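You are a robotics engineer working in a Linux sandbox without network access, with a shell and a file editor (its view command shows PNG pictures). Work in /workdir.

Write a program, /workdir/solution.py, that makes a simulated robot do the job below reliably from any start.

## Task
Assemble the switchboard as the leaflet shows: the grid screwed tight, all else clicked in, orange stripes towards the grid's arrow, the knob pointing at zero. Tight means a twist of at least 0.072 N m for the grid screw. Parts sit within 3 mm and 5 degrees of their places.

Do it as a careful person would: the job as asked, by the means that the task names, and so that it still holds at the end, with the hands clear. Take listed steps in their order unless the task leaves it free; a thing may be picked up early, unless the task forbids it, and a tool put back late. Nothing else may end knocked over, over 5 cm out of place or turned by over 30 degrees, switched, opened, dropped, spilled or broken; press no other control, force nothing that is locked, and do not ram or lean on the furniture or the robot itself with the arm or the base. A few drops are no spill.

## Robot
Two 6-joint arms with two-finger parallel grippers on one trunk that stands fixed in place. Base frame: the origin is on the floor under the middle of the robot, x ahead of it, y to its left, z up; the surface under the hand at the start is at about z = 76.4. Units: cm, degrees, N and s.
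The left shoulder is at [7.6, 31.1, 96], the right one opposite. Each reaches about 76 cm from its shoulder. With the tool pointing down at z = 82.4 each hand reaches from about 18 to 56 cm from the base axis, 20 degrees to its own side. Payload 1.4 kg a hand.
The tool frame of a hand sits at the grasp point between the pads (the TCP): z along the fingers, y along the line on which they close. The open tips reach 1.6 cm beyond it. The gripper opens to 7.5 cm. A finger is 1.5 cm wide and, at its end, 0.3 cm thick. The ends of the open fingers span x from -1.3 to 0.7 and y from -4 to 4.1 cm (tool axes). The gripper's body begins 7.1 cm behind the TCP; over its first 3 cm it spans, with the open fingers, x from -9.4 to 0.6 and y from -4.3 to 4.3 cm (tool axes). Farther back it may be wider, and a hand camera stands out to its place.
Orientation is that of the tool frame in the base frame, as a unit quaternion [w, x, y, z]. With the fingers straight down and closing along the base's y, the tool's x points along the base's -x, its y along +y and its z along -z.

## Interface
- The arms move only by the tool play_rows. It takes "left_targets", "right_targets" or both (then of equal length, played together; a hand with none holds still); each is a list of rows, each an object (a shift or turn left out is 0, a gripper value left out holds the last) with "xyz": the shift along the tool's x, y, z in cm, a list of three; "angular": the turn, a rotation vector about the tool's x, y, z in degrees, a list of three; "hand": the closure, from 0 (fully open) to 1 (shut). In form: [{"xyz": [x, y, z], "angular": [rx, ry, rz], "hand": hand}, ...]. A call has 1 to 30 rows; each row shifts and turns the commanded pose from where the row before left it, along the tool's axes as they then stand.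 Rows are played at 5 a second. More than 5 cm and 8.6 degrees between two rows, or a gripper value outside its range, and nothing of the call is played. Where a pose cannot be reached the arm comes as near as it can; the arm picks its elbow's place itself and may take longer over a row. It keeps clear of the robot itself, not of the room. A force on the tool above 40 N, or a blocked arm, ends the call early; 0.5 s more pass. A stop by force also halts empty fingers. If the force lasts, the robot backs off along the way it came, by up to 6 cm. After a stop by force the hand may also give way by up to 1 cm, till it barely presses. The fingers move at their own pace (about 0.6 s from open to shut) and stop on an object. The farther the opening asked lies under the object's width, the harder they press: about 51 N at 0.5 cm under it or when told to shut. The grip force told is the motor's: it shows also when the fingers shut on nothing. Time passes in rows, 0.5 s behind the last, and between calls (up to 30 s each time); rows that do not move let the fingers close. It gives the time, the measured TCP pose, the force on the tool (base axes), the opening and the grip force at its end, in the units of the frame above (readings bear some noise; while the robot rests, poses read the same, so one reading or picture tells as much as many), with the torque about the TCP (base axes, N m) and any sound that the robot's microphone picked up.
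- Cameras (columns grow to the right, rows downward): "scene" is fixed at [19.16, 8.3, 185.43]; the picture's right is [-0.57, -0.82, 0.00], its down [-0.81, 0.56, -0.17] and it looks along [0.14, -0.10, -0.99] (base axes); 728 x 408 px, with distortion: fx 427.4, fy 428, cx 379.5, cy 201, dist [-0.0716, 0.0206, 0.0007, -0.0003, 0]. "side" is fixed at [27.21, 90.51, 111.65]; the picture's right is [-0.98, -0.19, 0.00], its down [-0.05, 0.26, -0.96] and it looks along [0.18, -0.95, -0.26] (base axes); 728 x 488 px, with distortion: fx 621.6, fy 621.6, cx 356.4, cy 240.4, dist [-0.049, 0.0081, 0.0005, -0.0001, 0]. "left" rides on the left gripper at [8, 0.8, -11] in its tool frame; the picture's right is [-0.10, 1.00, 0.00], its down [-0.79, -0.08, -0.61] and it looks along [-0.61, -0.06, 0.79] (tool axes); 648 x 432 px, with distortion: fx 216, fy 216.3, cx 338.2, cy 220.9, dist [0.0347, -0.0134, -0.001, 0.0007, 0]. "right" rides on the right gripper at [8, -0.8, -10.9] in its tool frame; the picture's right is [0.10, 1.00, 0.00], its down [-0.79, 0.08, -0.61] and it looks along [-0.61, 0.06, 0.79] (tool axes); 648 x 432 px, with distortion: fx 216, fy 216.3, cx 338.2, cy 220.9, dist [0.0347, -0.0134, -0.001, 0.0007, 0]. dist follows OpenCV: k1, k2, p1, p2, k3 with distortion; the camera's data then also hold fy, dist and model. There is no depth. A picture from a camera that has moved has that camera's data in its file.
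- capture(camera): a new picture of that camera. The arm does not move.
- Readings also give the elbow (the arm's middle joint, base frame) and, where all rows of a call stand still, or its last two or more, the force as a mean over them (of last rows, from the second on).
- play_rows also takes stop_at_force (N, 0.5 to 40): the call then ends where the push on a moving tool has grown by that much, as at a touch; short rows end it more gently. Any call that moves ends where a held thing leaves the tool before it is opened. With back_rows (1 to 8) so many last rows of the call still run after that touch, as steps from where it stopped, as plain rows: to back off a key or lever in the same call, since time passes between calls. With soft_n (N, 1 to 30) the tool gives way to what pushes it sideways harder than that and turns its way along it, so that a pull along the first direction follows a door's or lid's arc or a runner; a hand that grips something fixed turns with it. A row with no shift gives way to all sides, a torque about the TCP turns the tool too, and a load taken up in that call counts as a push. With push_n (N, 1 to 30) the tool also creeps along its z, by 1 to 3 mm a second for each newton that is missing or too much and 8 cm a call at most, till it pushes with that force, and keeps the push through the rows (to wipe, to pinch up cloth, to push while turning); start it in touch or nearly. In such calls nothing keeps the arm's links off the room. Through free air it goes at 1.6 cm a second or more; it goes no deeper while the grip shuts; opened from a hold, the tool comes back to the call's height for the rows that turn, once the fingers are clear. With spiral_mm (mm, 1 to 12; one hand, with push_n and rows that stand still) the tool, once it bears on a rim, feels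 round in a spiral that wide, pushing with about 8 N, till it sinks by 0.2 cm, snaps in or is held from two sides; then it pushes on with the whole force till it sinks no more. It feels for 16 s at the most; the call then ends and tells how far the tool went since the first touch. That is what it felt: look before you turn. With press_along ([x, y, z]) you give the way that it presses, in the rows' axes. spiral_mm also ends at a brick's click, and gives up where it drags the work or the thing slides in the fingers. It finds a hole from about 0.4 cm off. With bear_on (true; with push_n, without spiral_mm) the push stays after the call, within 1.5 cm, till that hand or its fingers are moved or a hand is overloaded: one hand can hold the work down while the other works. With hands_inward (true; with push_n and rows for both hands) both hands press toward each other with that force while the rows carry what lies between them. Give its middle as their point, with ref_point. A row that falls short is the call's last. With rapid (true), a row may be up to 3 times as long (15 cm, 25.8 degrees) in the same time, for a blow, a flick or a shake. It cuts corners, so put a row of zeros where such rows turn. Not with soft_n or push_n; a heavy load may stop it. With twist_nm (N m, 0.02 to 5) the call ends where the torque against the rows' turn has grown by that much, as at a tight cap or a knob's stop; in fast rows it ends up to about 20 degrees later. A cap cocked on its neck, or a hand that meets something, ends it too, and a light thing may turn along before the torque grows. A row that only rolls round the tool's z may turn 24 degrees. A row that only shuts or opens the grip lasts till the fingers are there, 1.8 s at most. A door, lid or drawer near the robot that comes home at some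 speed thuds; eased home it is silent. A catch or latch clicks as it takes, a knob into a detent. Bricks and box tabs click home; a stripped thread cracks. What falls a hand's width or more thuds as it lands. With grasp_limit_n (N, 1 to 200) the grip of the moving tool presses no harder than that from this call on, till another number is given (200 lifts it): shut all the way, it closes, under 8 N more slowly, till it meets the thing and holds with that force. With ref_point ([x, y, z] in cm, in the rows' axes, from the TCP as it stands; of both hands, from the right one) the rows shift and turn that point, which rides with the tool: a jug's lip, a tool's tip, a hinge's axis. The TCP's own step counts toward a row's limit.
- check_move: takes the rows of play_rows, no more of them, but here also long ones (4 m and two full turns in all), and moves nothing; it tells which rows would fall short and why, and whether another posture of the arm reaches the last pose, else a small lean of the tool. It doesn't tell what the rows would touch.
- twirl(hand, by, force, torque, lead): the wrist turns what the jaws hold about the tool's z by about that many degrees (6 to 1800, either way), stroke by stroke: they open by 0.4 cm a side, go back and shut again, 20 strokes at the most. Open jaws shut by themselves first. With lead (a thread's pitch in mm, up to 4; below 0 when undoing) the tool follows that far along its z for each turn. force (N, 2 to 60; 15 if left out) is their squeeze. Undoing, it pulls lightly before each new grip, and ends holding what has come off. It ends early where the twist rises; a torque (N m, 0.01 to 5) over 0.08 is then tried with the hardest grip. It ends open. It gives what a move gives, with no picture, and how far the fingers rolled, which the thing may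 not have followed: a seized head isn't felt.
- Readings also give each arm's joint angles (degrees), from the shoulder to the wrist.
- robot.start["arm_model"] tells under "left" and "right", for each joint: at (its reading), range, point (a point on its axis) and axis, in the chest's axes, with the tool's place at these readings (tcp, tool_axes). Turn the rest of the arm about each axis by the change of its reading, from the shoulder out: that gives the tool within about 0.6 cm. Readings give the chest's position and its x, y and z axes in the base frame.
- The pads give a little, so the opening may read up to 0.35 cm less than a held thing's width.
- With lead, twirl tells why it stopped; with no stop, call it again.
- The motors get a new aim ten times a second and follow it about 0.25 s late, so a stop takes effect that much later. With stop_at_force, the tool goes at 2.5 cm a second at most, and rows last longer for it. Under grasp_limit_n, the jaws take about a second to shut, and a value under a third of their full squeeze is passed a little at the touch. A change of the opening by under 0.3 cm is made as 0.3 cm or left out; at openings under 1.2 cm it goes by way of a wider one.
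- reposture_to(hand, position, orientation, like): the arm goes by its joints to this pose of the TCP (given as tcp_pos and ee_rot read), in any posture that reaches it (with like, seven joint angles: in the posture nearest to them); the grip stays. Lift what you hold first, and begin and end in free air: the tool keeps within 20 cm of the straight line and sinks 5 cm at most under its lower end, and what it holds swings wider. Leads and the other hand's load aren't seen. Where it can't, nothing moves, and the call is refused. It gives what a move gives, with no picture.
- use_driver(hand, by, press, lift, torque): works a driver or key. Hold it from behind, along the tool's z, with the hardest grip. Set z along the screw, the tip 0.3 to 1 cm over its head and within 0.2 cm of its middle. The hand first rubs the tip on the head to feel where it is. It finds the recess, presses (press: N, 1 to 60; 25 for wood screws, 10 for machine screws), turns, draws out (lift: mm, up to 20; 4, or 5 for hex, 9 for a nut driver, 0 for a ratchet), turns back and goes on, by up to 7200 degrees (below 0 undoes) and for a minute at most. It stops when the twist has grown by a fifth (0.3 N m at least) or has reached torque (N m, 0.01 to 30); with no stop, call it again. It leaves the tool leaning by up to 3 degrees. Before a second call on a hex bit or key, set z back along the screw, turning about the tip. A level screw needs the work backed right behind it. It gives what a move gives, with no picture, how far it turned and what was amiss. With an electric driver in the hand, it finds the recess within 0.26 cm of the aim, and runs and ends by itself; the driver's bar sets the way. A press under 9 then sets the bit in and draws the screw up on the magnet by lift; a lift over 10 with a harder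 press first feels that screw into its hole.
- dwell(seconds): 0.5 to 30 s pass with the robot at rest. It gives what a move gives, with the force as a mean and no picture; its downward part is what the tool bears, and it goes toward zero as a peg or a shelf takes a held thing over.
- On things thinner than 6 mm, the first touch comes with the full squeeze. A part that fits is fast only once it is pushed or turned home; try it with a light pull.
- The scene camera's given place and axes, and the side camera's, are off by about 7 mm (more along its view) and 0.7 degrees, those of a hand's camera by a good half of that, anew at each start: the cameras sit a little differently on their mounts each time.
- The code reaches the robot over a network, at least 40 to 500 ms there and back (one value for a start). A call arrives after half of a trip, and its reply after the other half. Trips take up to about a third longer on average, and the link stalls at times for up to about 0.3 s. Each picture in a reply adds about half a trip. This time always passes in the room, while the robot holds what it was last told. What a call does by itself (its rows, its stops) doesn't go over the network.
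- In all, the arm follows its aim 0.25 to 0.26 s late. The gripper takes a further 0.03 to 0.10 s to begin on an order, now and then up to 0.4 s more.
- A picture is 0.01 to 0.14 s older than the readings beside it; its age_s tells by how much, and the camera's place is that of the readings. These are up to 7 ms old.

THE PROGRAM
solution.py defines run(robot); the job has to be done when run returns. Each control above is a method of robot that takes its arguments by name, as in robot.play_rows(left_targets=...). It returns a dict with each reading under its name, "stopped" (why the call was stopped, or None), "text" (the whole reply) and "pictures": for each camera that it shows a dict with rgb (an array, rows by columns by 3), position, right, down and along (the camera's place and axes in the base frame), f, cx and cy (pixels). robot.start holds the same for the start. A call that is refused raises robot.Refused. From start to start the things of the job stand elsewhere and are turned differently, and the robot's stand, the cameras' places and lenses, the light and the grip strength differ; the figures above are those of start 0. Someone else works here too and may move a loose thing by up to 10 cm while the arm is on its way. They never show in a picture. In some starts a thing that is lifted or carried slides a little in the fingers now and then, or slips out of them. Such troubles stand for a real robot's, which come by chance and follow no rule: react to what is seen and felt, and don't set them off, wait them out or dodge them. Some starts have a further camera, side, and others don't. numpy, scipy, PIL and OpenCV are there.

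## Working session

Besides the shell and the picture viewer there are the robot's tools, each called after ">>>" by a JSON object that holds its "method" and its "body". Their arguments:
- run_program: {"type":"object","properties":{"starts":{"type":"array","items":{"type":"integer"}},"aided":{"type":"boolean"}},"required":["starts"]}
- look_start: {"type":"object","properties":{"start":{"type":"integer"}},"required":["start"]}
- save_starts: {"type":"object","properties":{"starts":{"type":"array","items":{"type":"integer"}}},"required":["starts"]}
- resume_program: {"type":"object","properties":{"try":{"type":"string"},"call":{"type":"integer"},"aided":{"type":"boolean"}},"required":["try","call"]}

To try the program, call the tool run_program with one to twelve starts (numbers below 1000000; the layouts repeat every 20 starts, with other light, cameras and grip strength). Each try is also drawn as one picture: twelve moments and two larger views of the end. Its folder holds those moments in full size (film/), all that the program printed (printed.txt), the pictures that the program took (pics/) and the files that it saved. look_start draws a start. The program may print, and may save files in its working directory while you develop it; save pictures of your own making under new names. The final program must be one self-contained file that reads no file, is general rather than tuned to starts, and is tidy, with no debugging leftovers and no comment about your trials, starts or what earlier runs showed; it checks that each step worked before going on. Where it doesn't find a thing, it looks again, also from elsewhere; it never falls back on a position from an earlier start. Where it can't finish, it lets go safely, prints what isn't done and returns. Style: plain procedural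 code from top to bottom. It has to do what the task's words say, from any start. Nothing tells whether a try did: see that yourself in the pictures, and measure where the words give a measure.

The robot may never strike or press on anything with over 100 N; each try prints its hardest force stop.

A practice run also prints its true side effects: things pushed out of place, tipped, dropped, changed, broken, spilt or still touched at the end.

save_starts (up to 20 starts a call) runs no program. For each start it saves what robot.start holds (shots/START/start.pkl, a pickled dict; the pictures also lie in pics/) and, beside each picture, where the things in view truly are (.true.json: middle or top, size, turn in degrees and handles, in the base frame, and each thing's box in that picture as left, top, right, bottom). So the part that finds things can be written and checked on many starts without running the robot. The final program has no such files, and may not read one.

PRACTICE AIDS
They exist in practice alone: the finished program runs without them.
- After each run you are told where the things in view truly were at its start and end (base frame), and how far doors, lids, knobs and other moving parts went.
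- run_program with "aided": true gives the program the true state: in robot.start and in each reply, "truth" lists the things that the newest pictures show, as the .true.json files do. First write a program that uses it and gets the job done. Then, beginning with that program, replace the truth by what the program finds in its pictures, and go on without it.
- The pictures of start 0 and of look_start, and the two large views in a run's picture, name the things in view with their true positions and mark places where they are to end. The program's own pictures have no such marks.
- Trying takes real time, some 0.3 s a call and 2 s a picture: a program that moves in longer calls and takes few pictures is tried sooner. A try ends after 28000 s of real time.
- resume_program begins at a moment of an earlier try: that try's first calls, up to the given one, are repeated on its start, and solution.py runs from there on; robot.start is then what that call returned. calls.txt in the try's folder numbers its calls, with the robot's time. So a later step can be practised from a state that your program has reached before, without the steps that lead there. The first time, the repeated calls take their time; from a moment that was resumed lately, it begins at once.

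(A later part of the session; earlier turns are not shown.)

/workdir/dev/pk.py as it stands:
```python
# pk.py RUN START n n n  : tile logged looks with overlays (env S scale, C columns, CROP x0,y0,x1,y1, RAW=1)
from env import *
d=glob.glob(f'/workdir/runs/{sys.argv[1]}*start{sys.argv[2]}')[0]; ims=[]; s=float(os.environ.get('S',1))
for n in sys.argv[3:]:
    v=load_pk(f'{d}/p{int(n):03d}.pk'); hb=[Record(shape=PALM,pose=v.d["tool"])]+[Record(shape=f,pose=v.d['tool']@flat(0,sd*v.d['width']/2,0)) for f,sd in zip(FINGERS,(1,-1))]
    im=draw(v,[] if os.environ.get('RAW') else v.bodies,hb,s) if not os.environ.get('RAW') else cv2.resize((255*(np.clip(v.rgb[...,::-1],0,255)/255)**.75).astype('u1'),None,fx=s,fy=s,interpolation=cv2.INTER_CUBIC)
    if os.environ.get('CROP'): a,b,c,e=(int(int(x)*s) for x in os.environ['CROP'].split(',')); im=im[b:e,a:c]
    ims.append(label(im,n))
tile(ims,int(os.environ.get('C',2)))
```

View /workdir/v/t.png

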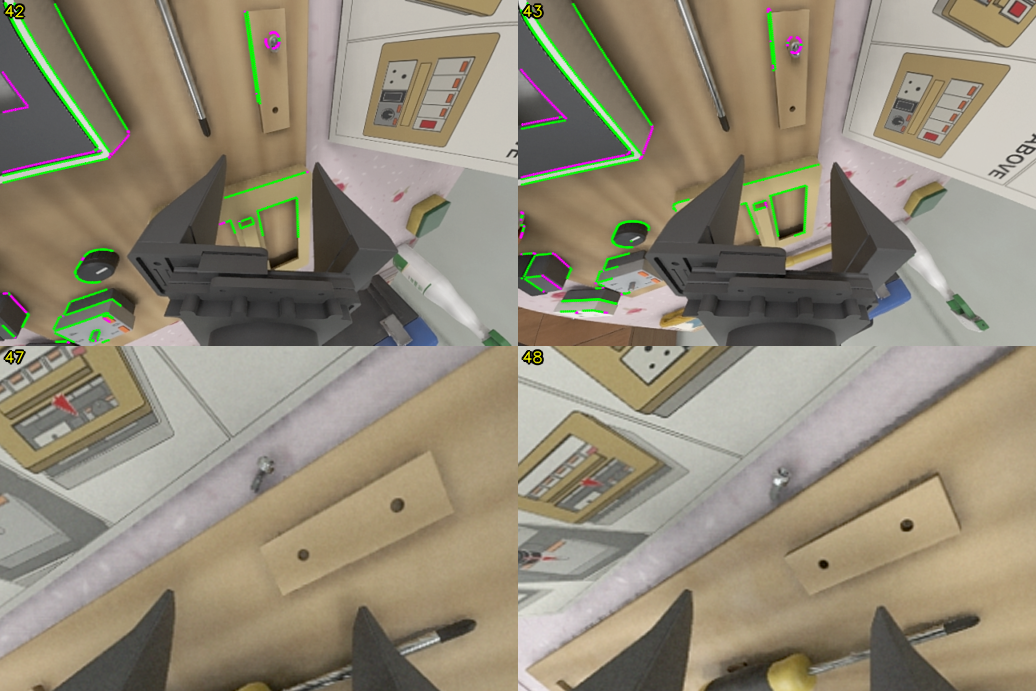

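```bash
cd /workdir && grep -E "^ *[0-9]+ c[0-9]+ +driver\[" runs/040_*/log.txt | sed -E 's/ +/ /g' | cut -c10-90; cat dev/t64.py dev/st.py; W=175 L=50 X='refit 0.[6-9]' ./sec 040 11 screw 2
```

```text
start10/log.txt: 90 c48 driver[52.8, -12.7, 78.9] yaw -1 tilt 1 
start11/log.txt: 76 c47 driver[46.7, 6.8, 79.0] yaw -3 tilt 0 
start12/log.txt: 121 c60 driver[52.6, -4.0, 78.9] yaw 2 tilt 1 
start13/log.txt: 68 c47 driver[56.7, 13.3, 79.9] yaw 179 tilt 0 
start14/log.txt: 76 c47 driver[52.9, 2.7, 78.9] yaw -0 tilt 0 
start16/log.txt: 66 c48 driver[45.8, -10.5, 79.1] yaw 3 tilt 1 
start17/log.txt: 84 c50 driver[49.8, -4.6, 78.9] yaw -0 tilt 0 
start18/log.txt: 89 c48 driver[47.5, 3.1, 79.0] yaw 174 tilt 1 
start22/log.txt: 82 c51 driver[57.4, -11.9, 78.7] yaw -2 tilt 1 
start5/log.txt: 93 c48 driver[53.3, -12.7, 78.9] yaw -2 tilt 0 
start6/log.txt: 71 c47 driver[52.3, 2.7, 78.9] yaw -2 tilt 0 
start7/log.txt: 76 c47 driver[53.4, 7.6, 79.0] yaw -0 tilt 0 
# screw planner check; upright screws are also tried as lying on the board
from t23 import *
import multiprocessing as mp
def job(n):
    true_world(n); box,grid=the('box')[0],the('grid')[0]; G=box.pose@flat(0,0,3.1); grid.pose=G; out=[]
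    for part,y in zip(the('screw'),(7.8,-7.8)):
        seat=G@flat(0,y,-.2); o=''
        if part.pose[2,2]>.99 and y<0:
            R=turn((0,0,37*n))@turn((0,78,0)); part.pose=pose(np.r_[box.pose[:2,3]+(9.5,-11),77.6]-R@part.shape.middle,R); o='*'
        for k in range(4):
            p=plan_move(part,seat)
            if p is None: o+=' !!NONE'; break
            tl=angle_between((part.pose@p.grip)[:3,2],-UP)
            if p.home: o+=f" {p.hand.name[0]}{tl:.0f}>H{angle_between((seat@p.spin@p.grip)[:3,2],-UP):.0f}@{carry(p.hold,p.centre)[0]:.1f}"; break
            o+=f" {p.hand.name[0]}{tl:.0f}>"; part.pose=p.rest
        else: o+=' !!LOOP'
        part.pose=seat; out.append(o)
    return f'{n}'+'|'.join(out)
if __name__=='__main__': print(*mp.Pool(2).map(job,range(20)),sep=' ; ')
from env import *
import env
np.set_printoptions(suppress=True,linewidth=200,precision=2)
env.Thing.__module__='env'
def load_state(f):
    d=pickle.load(open(f,'rb')); world.__dict__.update(d['world'])
    for t in world.things: t.shape=SHAPES[t.kind]
    return d
c107 FIT screw
c109 . p41 l pla:85/0.0 MISSED plate 
c111 . p42 l pla:225/0.0 roc:39/0.4 MISSED plate 
c111 inspect True screw[53.7, -5.5, 77.6] yaw -172 tilt 80 TRUE d[1.71 6.03 -0.] yaw -150 tilt 78
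c111 plan right HOME cost 2.6 tilt 44 hold 36 w0.8 open 2.4 pad [0.52 1.42] away [0. 0. 3.5]
c114 . p43 r box:45/0.0 pla:307/0.0 MISSED box plate 
c114 refit 0.00 cov 0 [0. 0. 0. 0. 0. 0.]
c117 . p44 r boa:124/0.0 pla:306/0.0 MISSED board plate ALL OFF
c119 . p45 r boa:124/0.0 pla:285/0.0 MISSED board plate ALL OFF
c119 refit 0.31 cov 70 [0.05 -0.05 0.09 -0. -0.08 -0.]
c119 sight FAILED screw None
c120 take False w 2.41 g 0.0 moved [0. -0. 0. 0. 0. -0.] TRUE d[1.71 6.03 -0.] yaw -150 tilt 78
c122 . p46 r pla:266/0.0 MISSED plate 
c124 . p47 r pla:338/0.0 MISSED plate 
c124 inspect True screw[55.4, 0.8, 77.6] yaw -4 tilt 78 TRUE d[-0.01 -0.26 0.06] yaw -150 tilt 78
c124 plan right stage cost 6.6 tilt 34 hold 112 w0.8 open 2.4 pad [0.52 1.42] away [0. 0. 3.5] rest [47.32 -5.24 77.46] 78
c126 . p48 r pla:134/0.0 MISSED plate 
c128 . p49 r pla:129/0.0 MISSED plate 
c133 take True w 0.76 g 51.1 slip [-0.16 0. -0.16 0. -0.37 0.] TRUE d[-0.24 0.04 -0.02] yaw -149 tilt 78
c135 . p50 r pla:229/0.0 MISSED plate 
c140 set_down screw[47.6, -4.5, 77.6] yaw 71 tilt 78
c144 . p52 r pla:315/0.0 MISSED plate 
c144 inspect True screw[46.6, -0.7, 77.7] yaw -95 tilt 78 TRUE d[0.39 -3.84 -0.02] yaw -112 tilt 78
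c144 plan right HOME cost 4.3 tilt 40 hold 40 w0.8 open 1.7 pad [0.52 1.42] away [0. 0. 3.5]
c147 afresh board [-0.04 0.81 -0. -0. 0. -0.02] 104/0.67
c147 . p53 r pla:93/0.0 MISSED plate ALL OFF
c149 afresh board [-0.05 0.79 -0. -0. 0. 0.01] 104/0.66
c149 afresh plate [0.07 -0.36 -0.02 0.02 0.02 -1.3] 92/0.52
c149 . p54 r ALL OFF
c151 afresh board [-0.09 0.87 -0. 0. 0. 0.28] 91/0.55
c151 . p55 r pla:156/0.0 MISSED plate ALL OFF
c153 afresh board [-0.1 0.9 -0. 0. 0. 0.3] 90/0.56
c153 . p56 r pla:159/0.0 MISSED plate ALL OFF
c153 refit 0.58 cov 60 [-0.09 -0. -0.02 0.16 -0.02 0.]
c158 take True w 0.5 g 50.6 slip [0.06 0. -0.07 0. 0.04 0.] TRUE d[0.73 -3.6 -3.13] yaw -112 tilt 78
c159 said: stopped in row 22 (right hand): the held thing left the tool
c159 travel FAILED right
c159 line_up False off [0.25 0.21 -2.7 6.33 -17.68 16.17] TRUE d[12.84 -3.87 -0.65] yaw -112 tilt 78
c159 put_home False off [0.25 0.21 -2.7 -12.3 -18.92 120.05] TRUE d[12.84 -3.87 -0.65] yaw -112 tilt 78
c159 seek screw
c160 afresh board [0.2 -1.7 -0. -0. 0. -0.33] 196/0.90
c160 . p57 l pla:70/0.0 MISSED plate 
c161 . p58 l pla:56/0.0 MISSED plate 
c162 . p59 l pla:70/0.0 MISSED plate 
c163 . p60 l pla:71/0.0 MISSED plate 
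c168 . p62 l pla:105/0.4 
c171 . p63 r pla:347/0.0 MISSED plate 
c171 seek -> True
c171 screw[37.0, 11.3, 78.0] yaw -159 tilt 78 TRUE d[-2.72 3.55 3.01] yaw 30 tilt 0
c174 . p64 l pla:210/0.0 MISSED plate 
```

```bash
cd /workdir && grep -E "seek ->" -A13 runs/040_start11/log.txt | head -14 | grep -E "plate|driver" | cut -c1-150; grep -c "pla:[0-9]*/0.[0-3]" runs/040_start11/log.txt; S=0.8 C=2 python dev/pk.py 040 11 41 42 51 52
```

```text
   76 c47      plate[47.8, -18.6, 78.8] yaw -0 tilt 1  TRUE d[ 0.07 -0.08 -0.11] yaw -0 tilt 0
   76 c47      driver[46.7, 6.8, 79.0] yaw -3 tilt 0 
40
```

```bash
cd /workdir; wc -l src/*.py dev/live.py; ls runs | tail -15
```

```text
   181 src/a_base.py
   107 src/b_models.py
   128 src/c_edges.py
   110 src/d_arms.py
   280 src/e_track.py
   137 src/f_moves.py
   160 src/g_ways.py
   456 src/h_find.py
   278 src/i_look.py
   209 src/j_plan.py
   398 src/k_work.py
    44 src/l_run.py
   158 dev/live.py
  2646 total
038_start2
038_start5
039_start2
040_start10
040_start11
040_start12
040_start13
040_start14
040_start16
040_start17
040_start18
040_start22
040_start5
040_start6
040_start7
```

```bash
cd /workdir; cat src/k_work.py src/l_run.py
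```

```text
# ---------------------------------------------------------------- taking parts and putting them home

# How high over its seat a part is when it begins to enter, and how high when it is in but not yet pressed home.
ENTRIES = dict(grid=(0.5, 0.2), screw=(0.72, 0.42), knob=(0.8, 0.45), plate=(1.9, 0.42),
               **{kind: (1.4, 1.08) for kind in sum(LOOKALIKES, ())})

# How high over its underside a part is where it is pressed to click it in.
TOPS = dict(rocker=3.0, indicator=3.1, fuse=3.13, socket=2.7, regulator=2.7, knob=1.57, plate=2.8)

# Where a part is tried, one after the other, along the hand's x and y from its seat.
TAPS = 0.13 * np.array([(0, 0, 0), (1, 0, 0), (-1, 0, 0), (0, 1, 0), (0, -1, 0), (0, 0, 0)])

MOST_FAILURES = 6


def seat_of(part):
    return part.base.pose @ part.seat


def locate(part):
    """Make sure where a loose part is and how it lies, searching for it if need be. A find that does not bear a
    closer look is a dud, and the search goes on elsewhere."""
    near, part.duds = middle_of(part), []
    found = not part.lost and inspect(part)
    while not found and len(part.duds) < 2 and seek([part], near):
        found = inspect(part)
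        part.duds.append(middle_of(part))
    part.lost, part.duds = not found, []
    if not found:
        part.pose = shifted(part.pose, near - middle_of(part))
    return found


def box_share(view):
    """How many edge points of the box and its contents the picture should show, and the share of them that it does."""
    return overall(view.shares[part] for part in family(things_of("box")[0]) if part in view.shares)


def box_shows(view):
    count, share = box_share(view)
    return count >= 30 and share > 0.42


def find_box():
    box = things_of("box")[0]
    for _ in range(2):
        if seek([box], middle_of(box)) and box_shows(look_at(middle_of(box), 24)):
            return True
    lose(box)
    return False


def take(part, plan):
    """Come to the part with an eye on it, grip it and lift it. Tells whether it is held as planned."""
    hand, planned = plan.hand, part.pose

    def aim(share):
        tools = [part.pose @ plan.grip, shifted(planned @ plan.grip, twist_between(planned, part.pose, plan.centre)[:3])]
        return shifted(tools[int(joint_room(joints_for(hand, tools[0])) < 0.5)], share * plan.away)

    def come(share):
        if not settle(hand, aim(share), 0.2, 2) or not sight(hand, part):
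            return False
        moved = twist_between(planned, part.pose, plan.centre)
        return norm(moved[:3]) < 0.9 and norm(moved[3:]) < 14 and (share < 1 or not plan.home or faces_right(part, world.view))

    if not travel(hand, aim(1), plan.opening):
        return False
    if not (come(1) and come(0.35) and slide(hand, aim(0), step=0.5) and settle(hand, aim(0), 0.06, 2)):
        slide(hand, shifted(planned @ plan.grip, plan.away))
        return False
    set_opening(hand, 0, grasp_limit_n=200)
    tool = tool_of(hand)
    if abs(hand.width - plan.width + 0.07) > 0.35 and not (part.kind == "screw" and not plan.home and 0.15 < hand.width < 1.8):
        set_opening(hand, plan.opening)
        slide(hand, shifted(tool, plan.away), step=1.5)
        return False
    slip = twist_between(inv(plan.grip), inv(tool) @ part.pose, plan.centre) * (1, 0, 1, 0, 1, 0)
    set_holder(part, hand)
    part.grip, hand.held_width = nudged(plan.hold, slip, carry(plan.hold, plan.centre)), hand.width
    put(part, tool @ part.grip, (0.07, 0.03, 0.07, 0.8, 1.5, 1.0))
    slide(hand, shifted(tool, plan.away), step=0.8)
    return not let_fall(hand) and (part.kind == "screw" or sight(hand, part))


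def let_go(hand, opening):
    """Open the fingers and rise; the part stays where it is."""
    if hand.held is not None:
        set_holder(hand.held, None)
    set_opening(hand, opening)
    slide(hand, shifted(tool_of(hand), 1.2 * UP), shifted(tool_of(hand), 3.5 * UP), step=1.2)


def set_down(part, plan, origin):
    """Put a held part where the plan says, or else back where it came from, and let it come to rest."""
    hand = plan.hand
    tool, rest = (origin @ plan.grip, origin) if plan.release is None else (plan.release, plan.rest)
    floor = carry(rest, part.shape.corners)[:, 2].min()
    if travel(hand, shifted(tool, 3.5 * UP)):
        look(hand)
        lowest = carry(tool @ part.grip, part.shape.corners)[:, 2].min()
        tool = shifted(tool, max(floor - lowest + 0.04, -0.3 * (part.kind != "screw")) * UP)
        slide(hand, shifted(tool, 0.8 * UP), step=1.0)
        settle(hand, shifted(tool, 0.8 * UP), 0.15, 1)
        slide(hand, tool, step=0.4)
    elif hand.held is not None:
        press(hand, 3, 6)
    if hand.held is not None:
        let_go(hand, min(hand.held_width + 1.2, FULL_OPENING))
        put(part, rest, np.array([0.4, 0.4, 0.05, 1, 1, 5]))


def press(hand, force, seconds=1.2, **options):
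    """Push straight down on the work, which may shift under it."""
    loosen(things_of("box")[0], 0.2 * LEVEL)
    loosen(things_of("grid")[0], 0.05 * LEVEL * (things_of("grid")[0].host is not None))
    play(hand, [{}] * round(5 * seconds), push_n=force, press_along=(-tool_of(hand)[2, :3]).tolist(), **options)


def over_seat(part, plan, height):
    """The tool pose that holds a part so high over its seat."""
    return shifted(seat_of(part) @ plan.spin, height * UP) @ inv(part.grip)


def height_over_seat(part, plan):
    """How high a held part still is; the arm bends a little under a push, which its readings do not show."""
    return (middle_of(part) - carry(seat_of(part), part.shape.middle))[2] + 0.03 * max(plan.hand.force[2], 0)


def feel_tip(screw, plan):
    """Touch the grid beside the hole with a screw's tip, which tells how far it stands out of the fingers."""
    hand = plan.hand
    slide(hand, shifted(tool_of(hand), screw.base.pose[:3, 0]))
    press(hand, 4)
    screw.pose = shifted(screw.pose, np.clip(ENTRIES["screw"][0] - height_over_seat(screw, plan), -0.6, 0.6) * UP)
    screw.grip = inv(tool_of(hand)) @ screw.pose
    slide(hand, shifted(tool_of(hand), 0.8 * UP))


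def line_up(part, plan):
    """Bring a held part right over its seat. Tells whether both showed and the grip still allows it to go in."""
    hand, entry, box = plan.hand, ENTRIES[part.kind][0], root_host(part.base)
    aim = functools.partial(over_seat, part, plan)

    def in_sight(least=30):
        shown = not let_fall(hand) and sight(hand, part)
        if box_share(world.view)[0] >= least and not box_shows(world.view):
            lose(box)
        return shown and not box.lost

    # A large part hides its seat, so it first stands a little aside.
    aside = unit(aim(0)[:3, 0] * (1, 1, 0)) * (part.shape.radius > 6)
    outlooks = poses(aim(entry + 3)[:3, 3] - np.outer((5, 2.5, 0), aside), aim(0)[:3, :3])
    handy = (joint_room(joints_for(hand, outlooks)) > 2) & (clearance(hand, outlooks, hand.width, obstacles(), part, 3) > 0.8)
    if not travel(hand, outlooks[np.argmax(handy | [0, 0, 1])]) or not in_sight():
        return False
    if not slide(hand, aim(entry + 2.2), aim(entry + 0.7)):
        return False
    if part.kind == "screw":
        feel_tip(part, plan)
    for index in range(4):
        if not settle(hand, aim(entry + 0.4), 0.08, 2) or not in_sight(200 if aside.any() else 30):
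            return False
        miss = twist_between(part.pose, shifted(seat_of(part) @ plan.spin, (entry + 0.4) * UP))
        if norm(miss[:2]) < (0.06, 0.13, 0.15, 0)[index] and norm(miss[3:]) < (5 if part.kind == "screw" else 0.8):
            break
    lowest = aim(ENTRIES[part.kind][1] - 0.1 if part.kind == "screw" else 0.1)
    return (joint_room(joints_for(hand, lowest)) > 0 and norm(miss[:2]) < 0.25
            and clearance(hand, lowest[None], hand.width, obstacles(part))[0] > -0.15)


def lower_in(part, plan):
    """Lower a part lightly into its seat. Where it stands on the rim, lift it and try a little to each side,
    since sliding it would drag the box along. Tells whether it has entered."""
    hand, (entry, inside) = plan.hand, ENTRIES[part.kind]
    for tap in TAPS:
        above = over_seat(part, plan, entry + 0.3 if part.kind != "plate" else 1.1)
        above = shifted(above, turn((0, 0, yaw_of(above))) @ tap)
        if not settle(hand, above, 0.07, 3) or let_fall(hand):
            return False
        slide(hand, shifted(above, -0.45 * UP), step=0.25)
        press(hand, 4, 1.6)
        height = height_over_seat(part, plan)
        if height < inside:
            return True
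        inside = max(inside, min(height, entry + 0.3) - 0.3)
        slide(hand, shifted(tool_of(hand), 0.5 * UP))
    if part.kind == "screw":
        press(hand, 4, 1.6)
        press(hand, 8, spiral_mm=4)
    return part.kind == "screw" and height_over_seat(part, plan) < inside


def pressing_pose(hand, place):
    """A tool pose that has the fingertips on the place, as near upright as the arm can be there."""
    axes = tool_of(hand)[:3, :3]
    for share in (1, 0.75, 0.5, 0.25, 0):
        upright = turn(share * turn_vector(turn_onto(-axes[:, 2], UP))) @ axes
        tool = pose(place - upright @ (0.08 + np.clip(-8 * upright[2, 0], -0.52, 0.52), 0, 1.62), upright)
        tools = np.array([shifted(tool, 0.5 * UP), shifted(tool, 3.5 * UP)])
        if (joint_room(joints_for(hand, tools)) > 5).all() and (clearance(hand, tools, 1.4, obstacles()) > 0.1).all():
            break
    return tool


def click_in(part, hand):
    """Press with the fingertips on a part that stands in its seat, ever harder; tells whether it has clicked."""
    clicks, along = world.clicks, {"knob": (0.4, 0, 0), "plate": (0, 3.5, 0), "regulator": (0.8, 0, 0)}.get(part.kind, (1.1, 0, 0))
    set_opening(hand, 1.4 * (part.kind == "regulator"), grasp_limit_n=200)
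    for side in (0, 1, -1):
        if side and not box_shows(look(hand, [part])):
            return False
        top = carry(seat_of(part), side * np.array(along) + TOPS[part.kind] * UP)
        above = shifted(pressing_pose(hand, top), (max(ENTRIES[part.kind][1], 0.8) + 0.2) * UP)
        slide(hand, shifted(above, UP), above, step=1.5)
        settle(hand, above, 0.1, 2)
        for force in (8, 19, 30):
            if world.clicks == clicks:
                press(hand, force, 1.6)
        for _ in range(8):
            if world.clicks == clicks and hand.force[2] < 36:
                play(hand, [dict(xyz=(-0.1 * above[2, :3]).tolist())] + [{}] * 2)
        press(hand, 4)
        slide(hand, shifted(tool_of(hand), 1.2 * UP), shifted(tool_of(hand), 3 * UP), step=1.2)
        if world.clicks > clicks:
            return True
    return False


def off_seat(part):
    """Look from two sides how a part lies that was let go in its seat: its distance from there, and its turn."""
    put(part, seat_of(part), (0.3, 0.3, 0.3, 3, 3, 1.5))
    views = []
    for _ in range(2):
        views.append(look_at(middle_of(part), 15 + part.shape.radius, views))
    miss = twist_between(seat_of(part), part.pose, part.shape.middle)
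    return (norm(miss[:3]), norm(miss[3:])) if all(part not in view.missed for view in views) else (np.inf, np.inf)


def press_held(part, hand, clicks):
    """A narrow module resists all the way in and tips easily, so it is first pressed while the fingers keep it straight."""
    if part.kind in LOOKALIKES[0]:
        for force in (10, 19, 30):
            if world.clicks == clicks:
                press(hand, force)
        press(hand, 3, 1.4)


def make_fast(part, plan, clicks):
    """Let go of a part that has entered its seat, and press it home if it is of a kind that clicks. One that has
    wedged is squeezed straight and pressed again; pulling it out would lift the box. Tells whether it is home."""
    hand, grip, opening = plan.hand, inv(part.grip), loose_opening(plan.width)
    press_held(part, hand, clicks)
    let_go(hand, opening)
    part.host, part.seat = part.base, part.seat @ plan.spin
    put(part, seat_of(part), SEATED)
    if part.kind == "screw":
        return True
    for _ in range(3):
        if part.kind in TOPS and (world.clicks > clicks or click_in(part, hand)):
            break
        distance, angle = off_seat(part)
        if part.kind == "grid" and distance < 0.25 and angle < 1.6:
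            break
        if part.kind == "grid" or distance > 1.2 or angle > 15 or not box_shows(look(hand)):
            return False
        tool = shifted(seat_of(part), max(middle_of(part)[2] - carry(seat_of(part), part.shape.middle)[2], 0) * UP) @ grip
        if not (travel(hand, shifted(tool, 3 * UP), opening + 0.5) and slide(hand, tool, step=0.7) and settle(hand, tool)):
            return False
        set_opening(hand, 0, grasp_limit_n=200)
        press(hand, 10, 1.6)
        press_held(part, hand, clicks)
        let_go(hand, opening)
    else:
        world.undone.append("the %s stands in its seat but was not heard to click" % part.kind)
    put(part, seat_of(part), SEATED)
    return True


def put_home(part, plan):
    """Seat a held part and let go of it; tells whether it sits there."""
    hand, box, clicks = plan.hand, root_host(part.base), world.clicks
    for _ in range(3):
        if box.lost and not find_box():
            return False
        if line_up(part, plan):
            if lower_in(part, plan):
                return make_fast(part, plan, clicks)
            slide(hand, shifted(tool_of(hand), 2 * UP), step=0.8)
        elif not box.lost:
            return False
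        if let_fall(hand) or hand.held is None:
            return False
        loosen(part, (0.1, 0.02, 0.1, 1, 4, 1))
    return False


def fit_part(part):
    """Get a part into its seat, by way of other places where it lies awkwardly or is out of reach."""
    failures = 0
    for _ in range(10):
        if part.base.lost and not find_box() or not locate(part):
            failures += 3
        else:
            plan, origin = plan_move(part, seat_of(part), 0.5 * failures), part.pose
            taken = plan is not None and take(part, plan)
            if taken and plan.home and put_home(part, plan):
                return True
            part.host = None
            failures += not taken or plan.home
            if part.holder is not None:
                set_down(part, plan, origin)
        if failures > MOST_FAILURES:
            break
    return False


# ---------------------------------------------------------------- turning the screws

# Kinds of stroke: degrees a row, degrees in all, newtons of bearing down, and the twist (N m) that ends it.
RUNNING, FIRM, PROOF = (8, 360, 5, 0.12), (2.5, 45, 9, 0.17), (2.5, 25, 9, 0.12)


def screw_grip(place, yaw, pitch):
    """The tool pose that has the fingertips round a screw's head, just over the grid."""
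    return pointing(place + 0.05 * UP, yaw, pitch) @ flat(-0.1 - pitch / 45, 0, -1.62) @ flat(0, 0, -pitch / 130)


def best_stroke(place):
    """The hand, its pitch and the yaws from and to which it can turn the screw farthest in one go."""
    yaws, offers = np.arange(200.0, -200, -5), []
    for hand, pitch in itertools.product(world.hands, (0, 7, 14, 21)):
        tools = screw_grip(place, yaws + yaw_towards(hand, place), pitch)
        joints = joints_for(hand, tools)
        free = (joint_room(joints) > 3) & (np.abs(joints[:, 5]) < 108) & (np.abs(yaws) < 150)
        free &= clearance(hand, tools, 2.2, obstacles(*things_of("screw"))) > -0.05
        first, last = np.flatnonzero(np.diff(free)).reshape(-1, 2).T
        offers += [(5 * (b - a) - 1.5 * abs(pitch - 7) - 10 * hand.parked - norm(place - hand.shoulder[:3, 3]), hand, pitch,
                    *(yaws[[a + 1, b]] + yaw_towards(hand, place))) for a, b in zip(first, last) if b - a > 8]
    return max(offers, key=lambda offer: offer[0], default=None)


def yaw_towards(hand, place):
    return np.degrees(np.arctan2(*(place - hand.shoulder[:3, 3])[1::-1]))


def turn_stroke(screw, hand, pitch, first, last, stroke, home):
    """Grip the head, bear down on it so that the box stays put, and turn it; then let go and turn back.
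    Tells whether the twist rose as far as the stroke asks, or None if the head was not there."""
    step, reach, force, twist = stroke
    yaws = np.arange(first, max(last, first - reach) - 0.01, -step)
    for depth in (0, 0.15):
        settle(hand, screw_grip(mouth_of(screw) - depth * UP, first, pitch), 0.07, 3)
        set_opening(hand, 0, grasp_limit_n=200)
        if 0.5 < hand.width < 1.1:
            break
        set_opening(hand, 2.2)
    stiff, turned = None, 0
    if hand.width < 1.1:
        press(hand, force, 0.6)
        start, mouth = tool_of(hand), mouth_of(screw)
        tools = screw_grip(np.linspace(mouth, home if stroke is RUNNING else mouth, len(yaws)), yaws, pitch)
        tools[:, 2, 3] = start[2, 3]
        slide(hand, *tools[1:], swing=8.4, push_n=force, press_along=(-start[2, :3]).tolist(), twist_nm=twist)
        stiff, turned = "torque grew" in world.stop, (yaw_of(start) - yaw_of(tool_of(hand)) + 20) % 360 - 20
        screw.turned += turned
        set_opening(hand, 2.2)
    yaws = np.linspace(first - turned, first, 2 + int(abs(turned) / 8))
    slide(hand, shifted(tool_of(hand), UP), *screw_grip(mouth_of(screw) + UP, yaws, pitch)[1:], swing=8.4)
    return stiff


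def mouth_of(screw):
    return carry(seat_of(screw), (0, 0, ENTRIES["screw"][0]))


def run_in(screw):
    """Turn the screw with the fingertips till it seats, pull it up firmly, and prove that it then resists."""
    home, offer, stroke = mouth_of(screw), best_stroke(mouth_of(screw)), RUNNING
    if offer is None:
        return False
    _, hand, pitch, first, last = offer
    if not travel(hand, screw_grip(home + 3 * UP, first, pitch), 2.2):
        return False
    for _ in range(9 + int(7 * 360 / (first - last))):
        loosen(root_host(screw), 0.2 * LEVEL)
        stiff = turn_stroke(screw, hand, pitch, first, last, stroke, home) if box_shows(look(hand)) else None
        if stiff is None or stiff and stroke is PROOF:
            return bool(stiff)
        stroke = PROOF if stroke is FIRM else FIRM if stiff and screw.turned > 4.5 * 360 else RUNNING
    return False


def tighten(screw):
    screw.turned = 0
    return any((attempt == 0 or find_box()) and run_in(screw) for attempt in range(3))


# ---------------------------------------------------------------- the job

def lay_out_seats():
    """Note for each part what it goes into and where, as the leaflet shows; returns the steps in their order."""
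    box, grid, plate, knob, regulator = (things_of(kind)[0] for kind in ("box", "grid", "plate", "knob", "regulator"))
    rockers = sorted(things_of("rocker"), key=lambda part: norm(middle_of(part) - middle_of(box)))
    screws = things_of("screw")
    seats = [(grid, box, (0, 0, 3.1)), (screws[0], grid, (0, 7.8, -0.2)), (screws[1], grid, (0, -7.8, -0.2))]
    seats += [(part, grid, (3.9, y, -0.88)) for part, y in zip(rockers, (5.2, 2.6, 0, -2.6))]
    seats += [(things_of(kind)[0], grid, (x, y, -0.88)) for kind, x, y in (
        ("fuse", -3.9, 0), ("indicator", 3.9, -5.2), ("socket", -3.9, 3.9), ("regulator", -3.9, -3.9))]
    seats += [(knob, regulator, (0, 0, 2.8)), (plate, grid, (0, 0, -0.07))]
    for part, base, place in seats:
        part.base, part.seat = base, flat(*place)
    return [seat[0] for seat in seats]


def assemble():
    """Does the leaflet's steps in their order. Returns what is left undone, or None."""
    if not get_ready():
        return "anything: the board with the box was not found"
    board, screws = world.things[0], things_of("screw")
    seek([thing for thing in world.things if thing.lost and thing.kind != "screw"])
    seek(screws, carry(board.pose, (15.5, -7, 0)))
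    parts = lay_out_seats()
    for part in parts:
        if not fit_part(part):
            return "the %s and all steps after it" % part.kind
        if part is screws[1] and not all(tighten(screw) for screw in screws):
            return "the tightening of the screws and all steps after it"
    plate = parts[-1]
    return None if plate in look_at(middle_of(plate), 24).seen else "the plate does not show in its place"


def run(robot):
    meet_robot(robot)
    undone = assemble()
    for hand in world.hands:
        if not hand.parked:
            park(hand)
    undone = world.undone + [undone] * bool(undone)
    print("Not done: " + "; ".join(undone) if undone else "The switchboard is assembled.")
```

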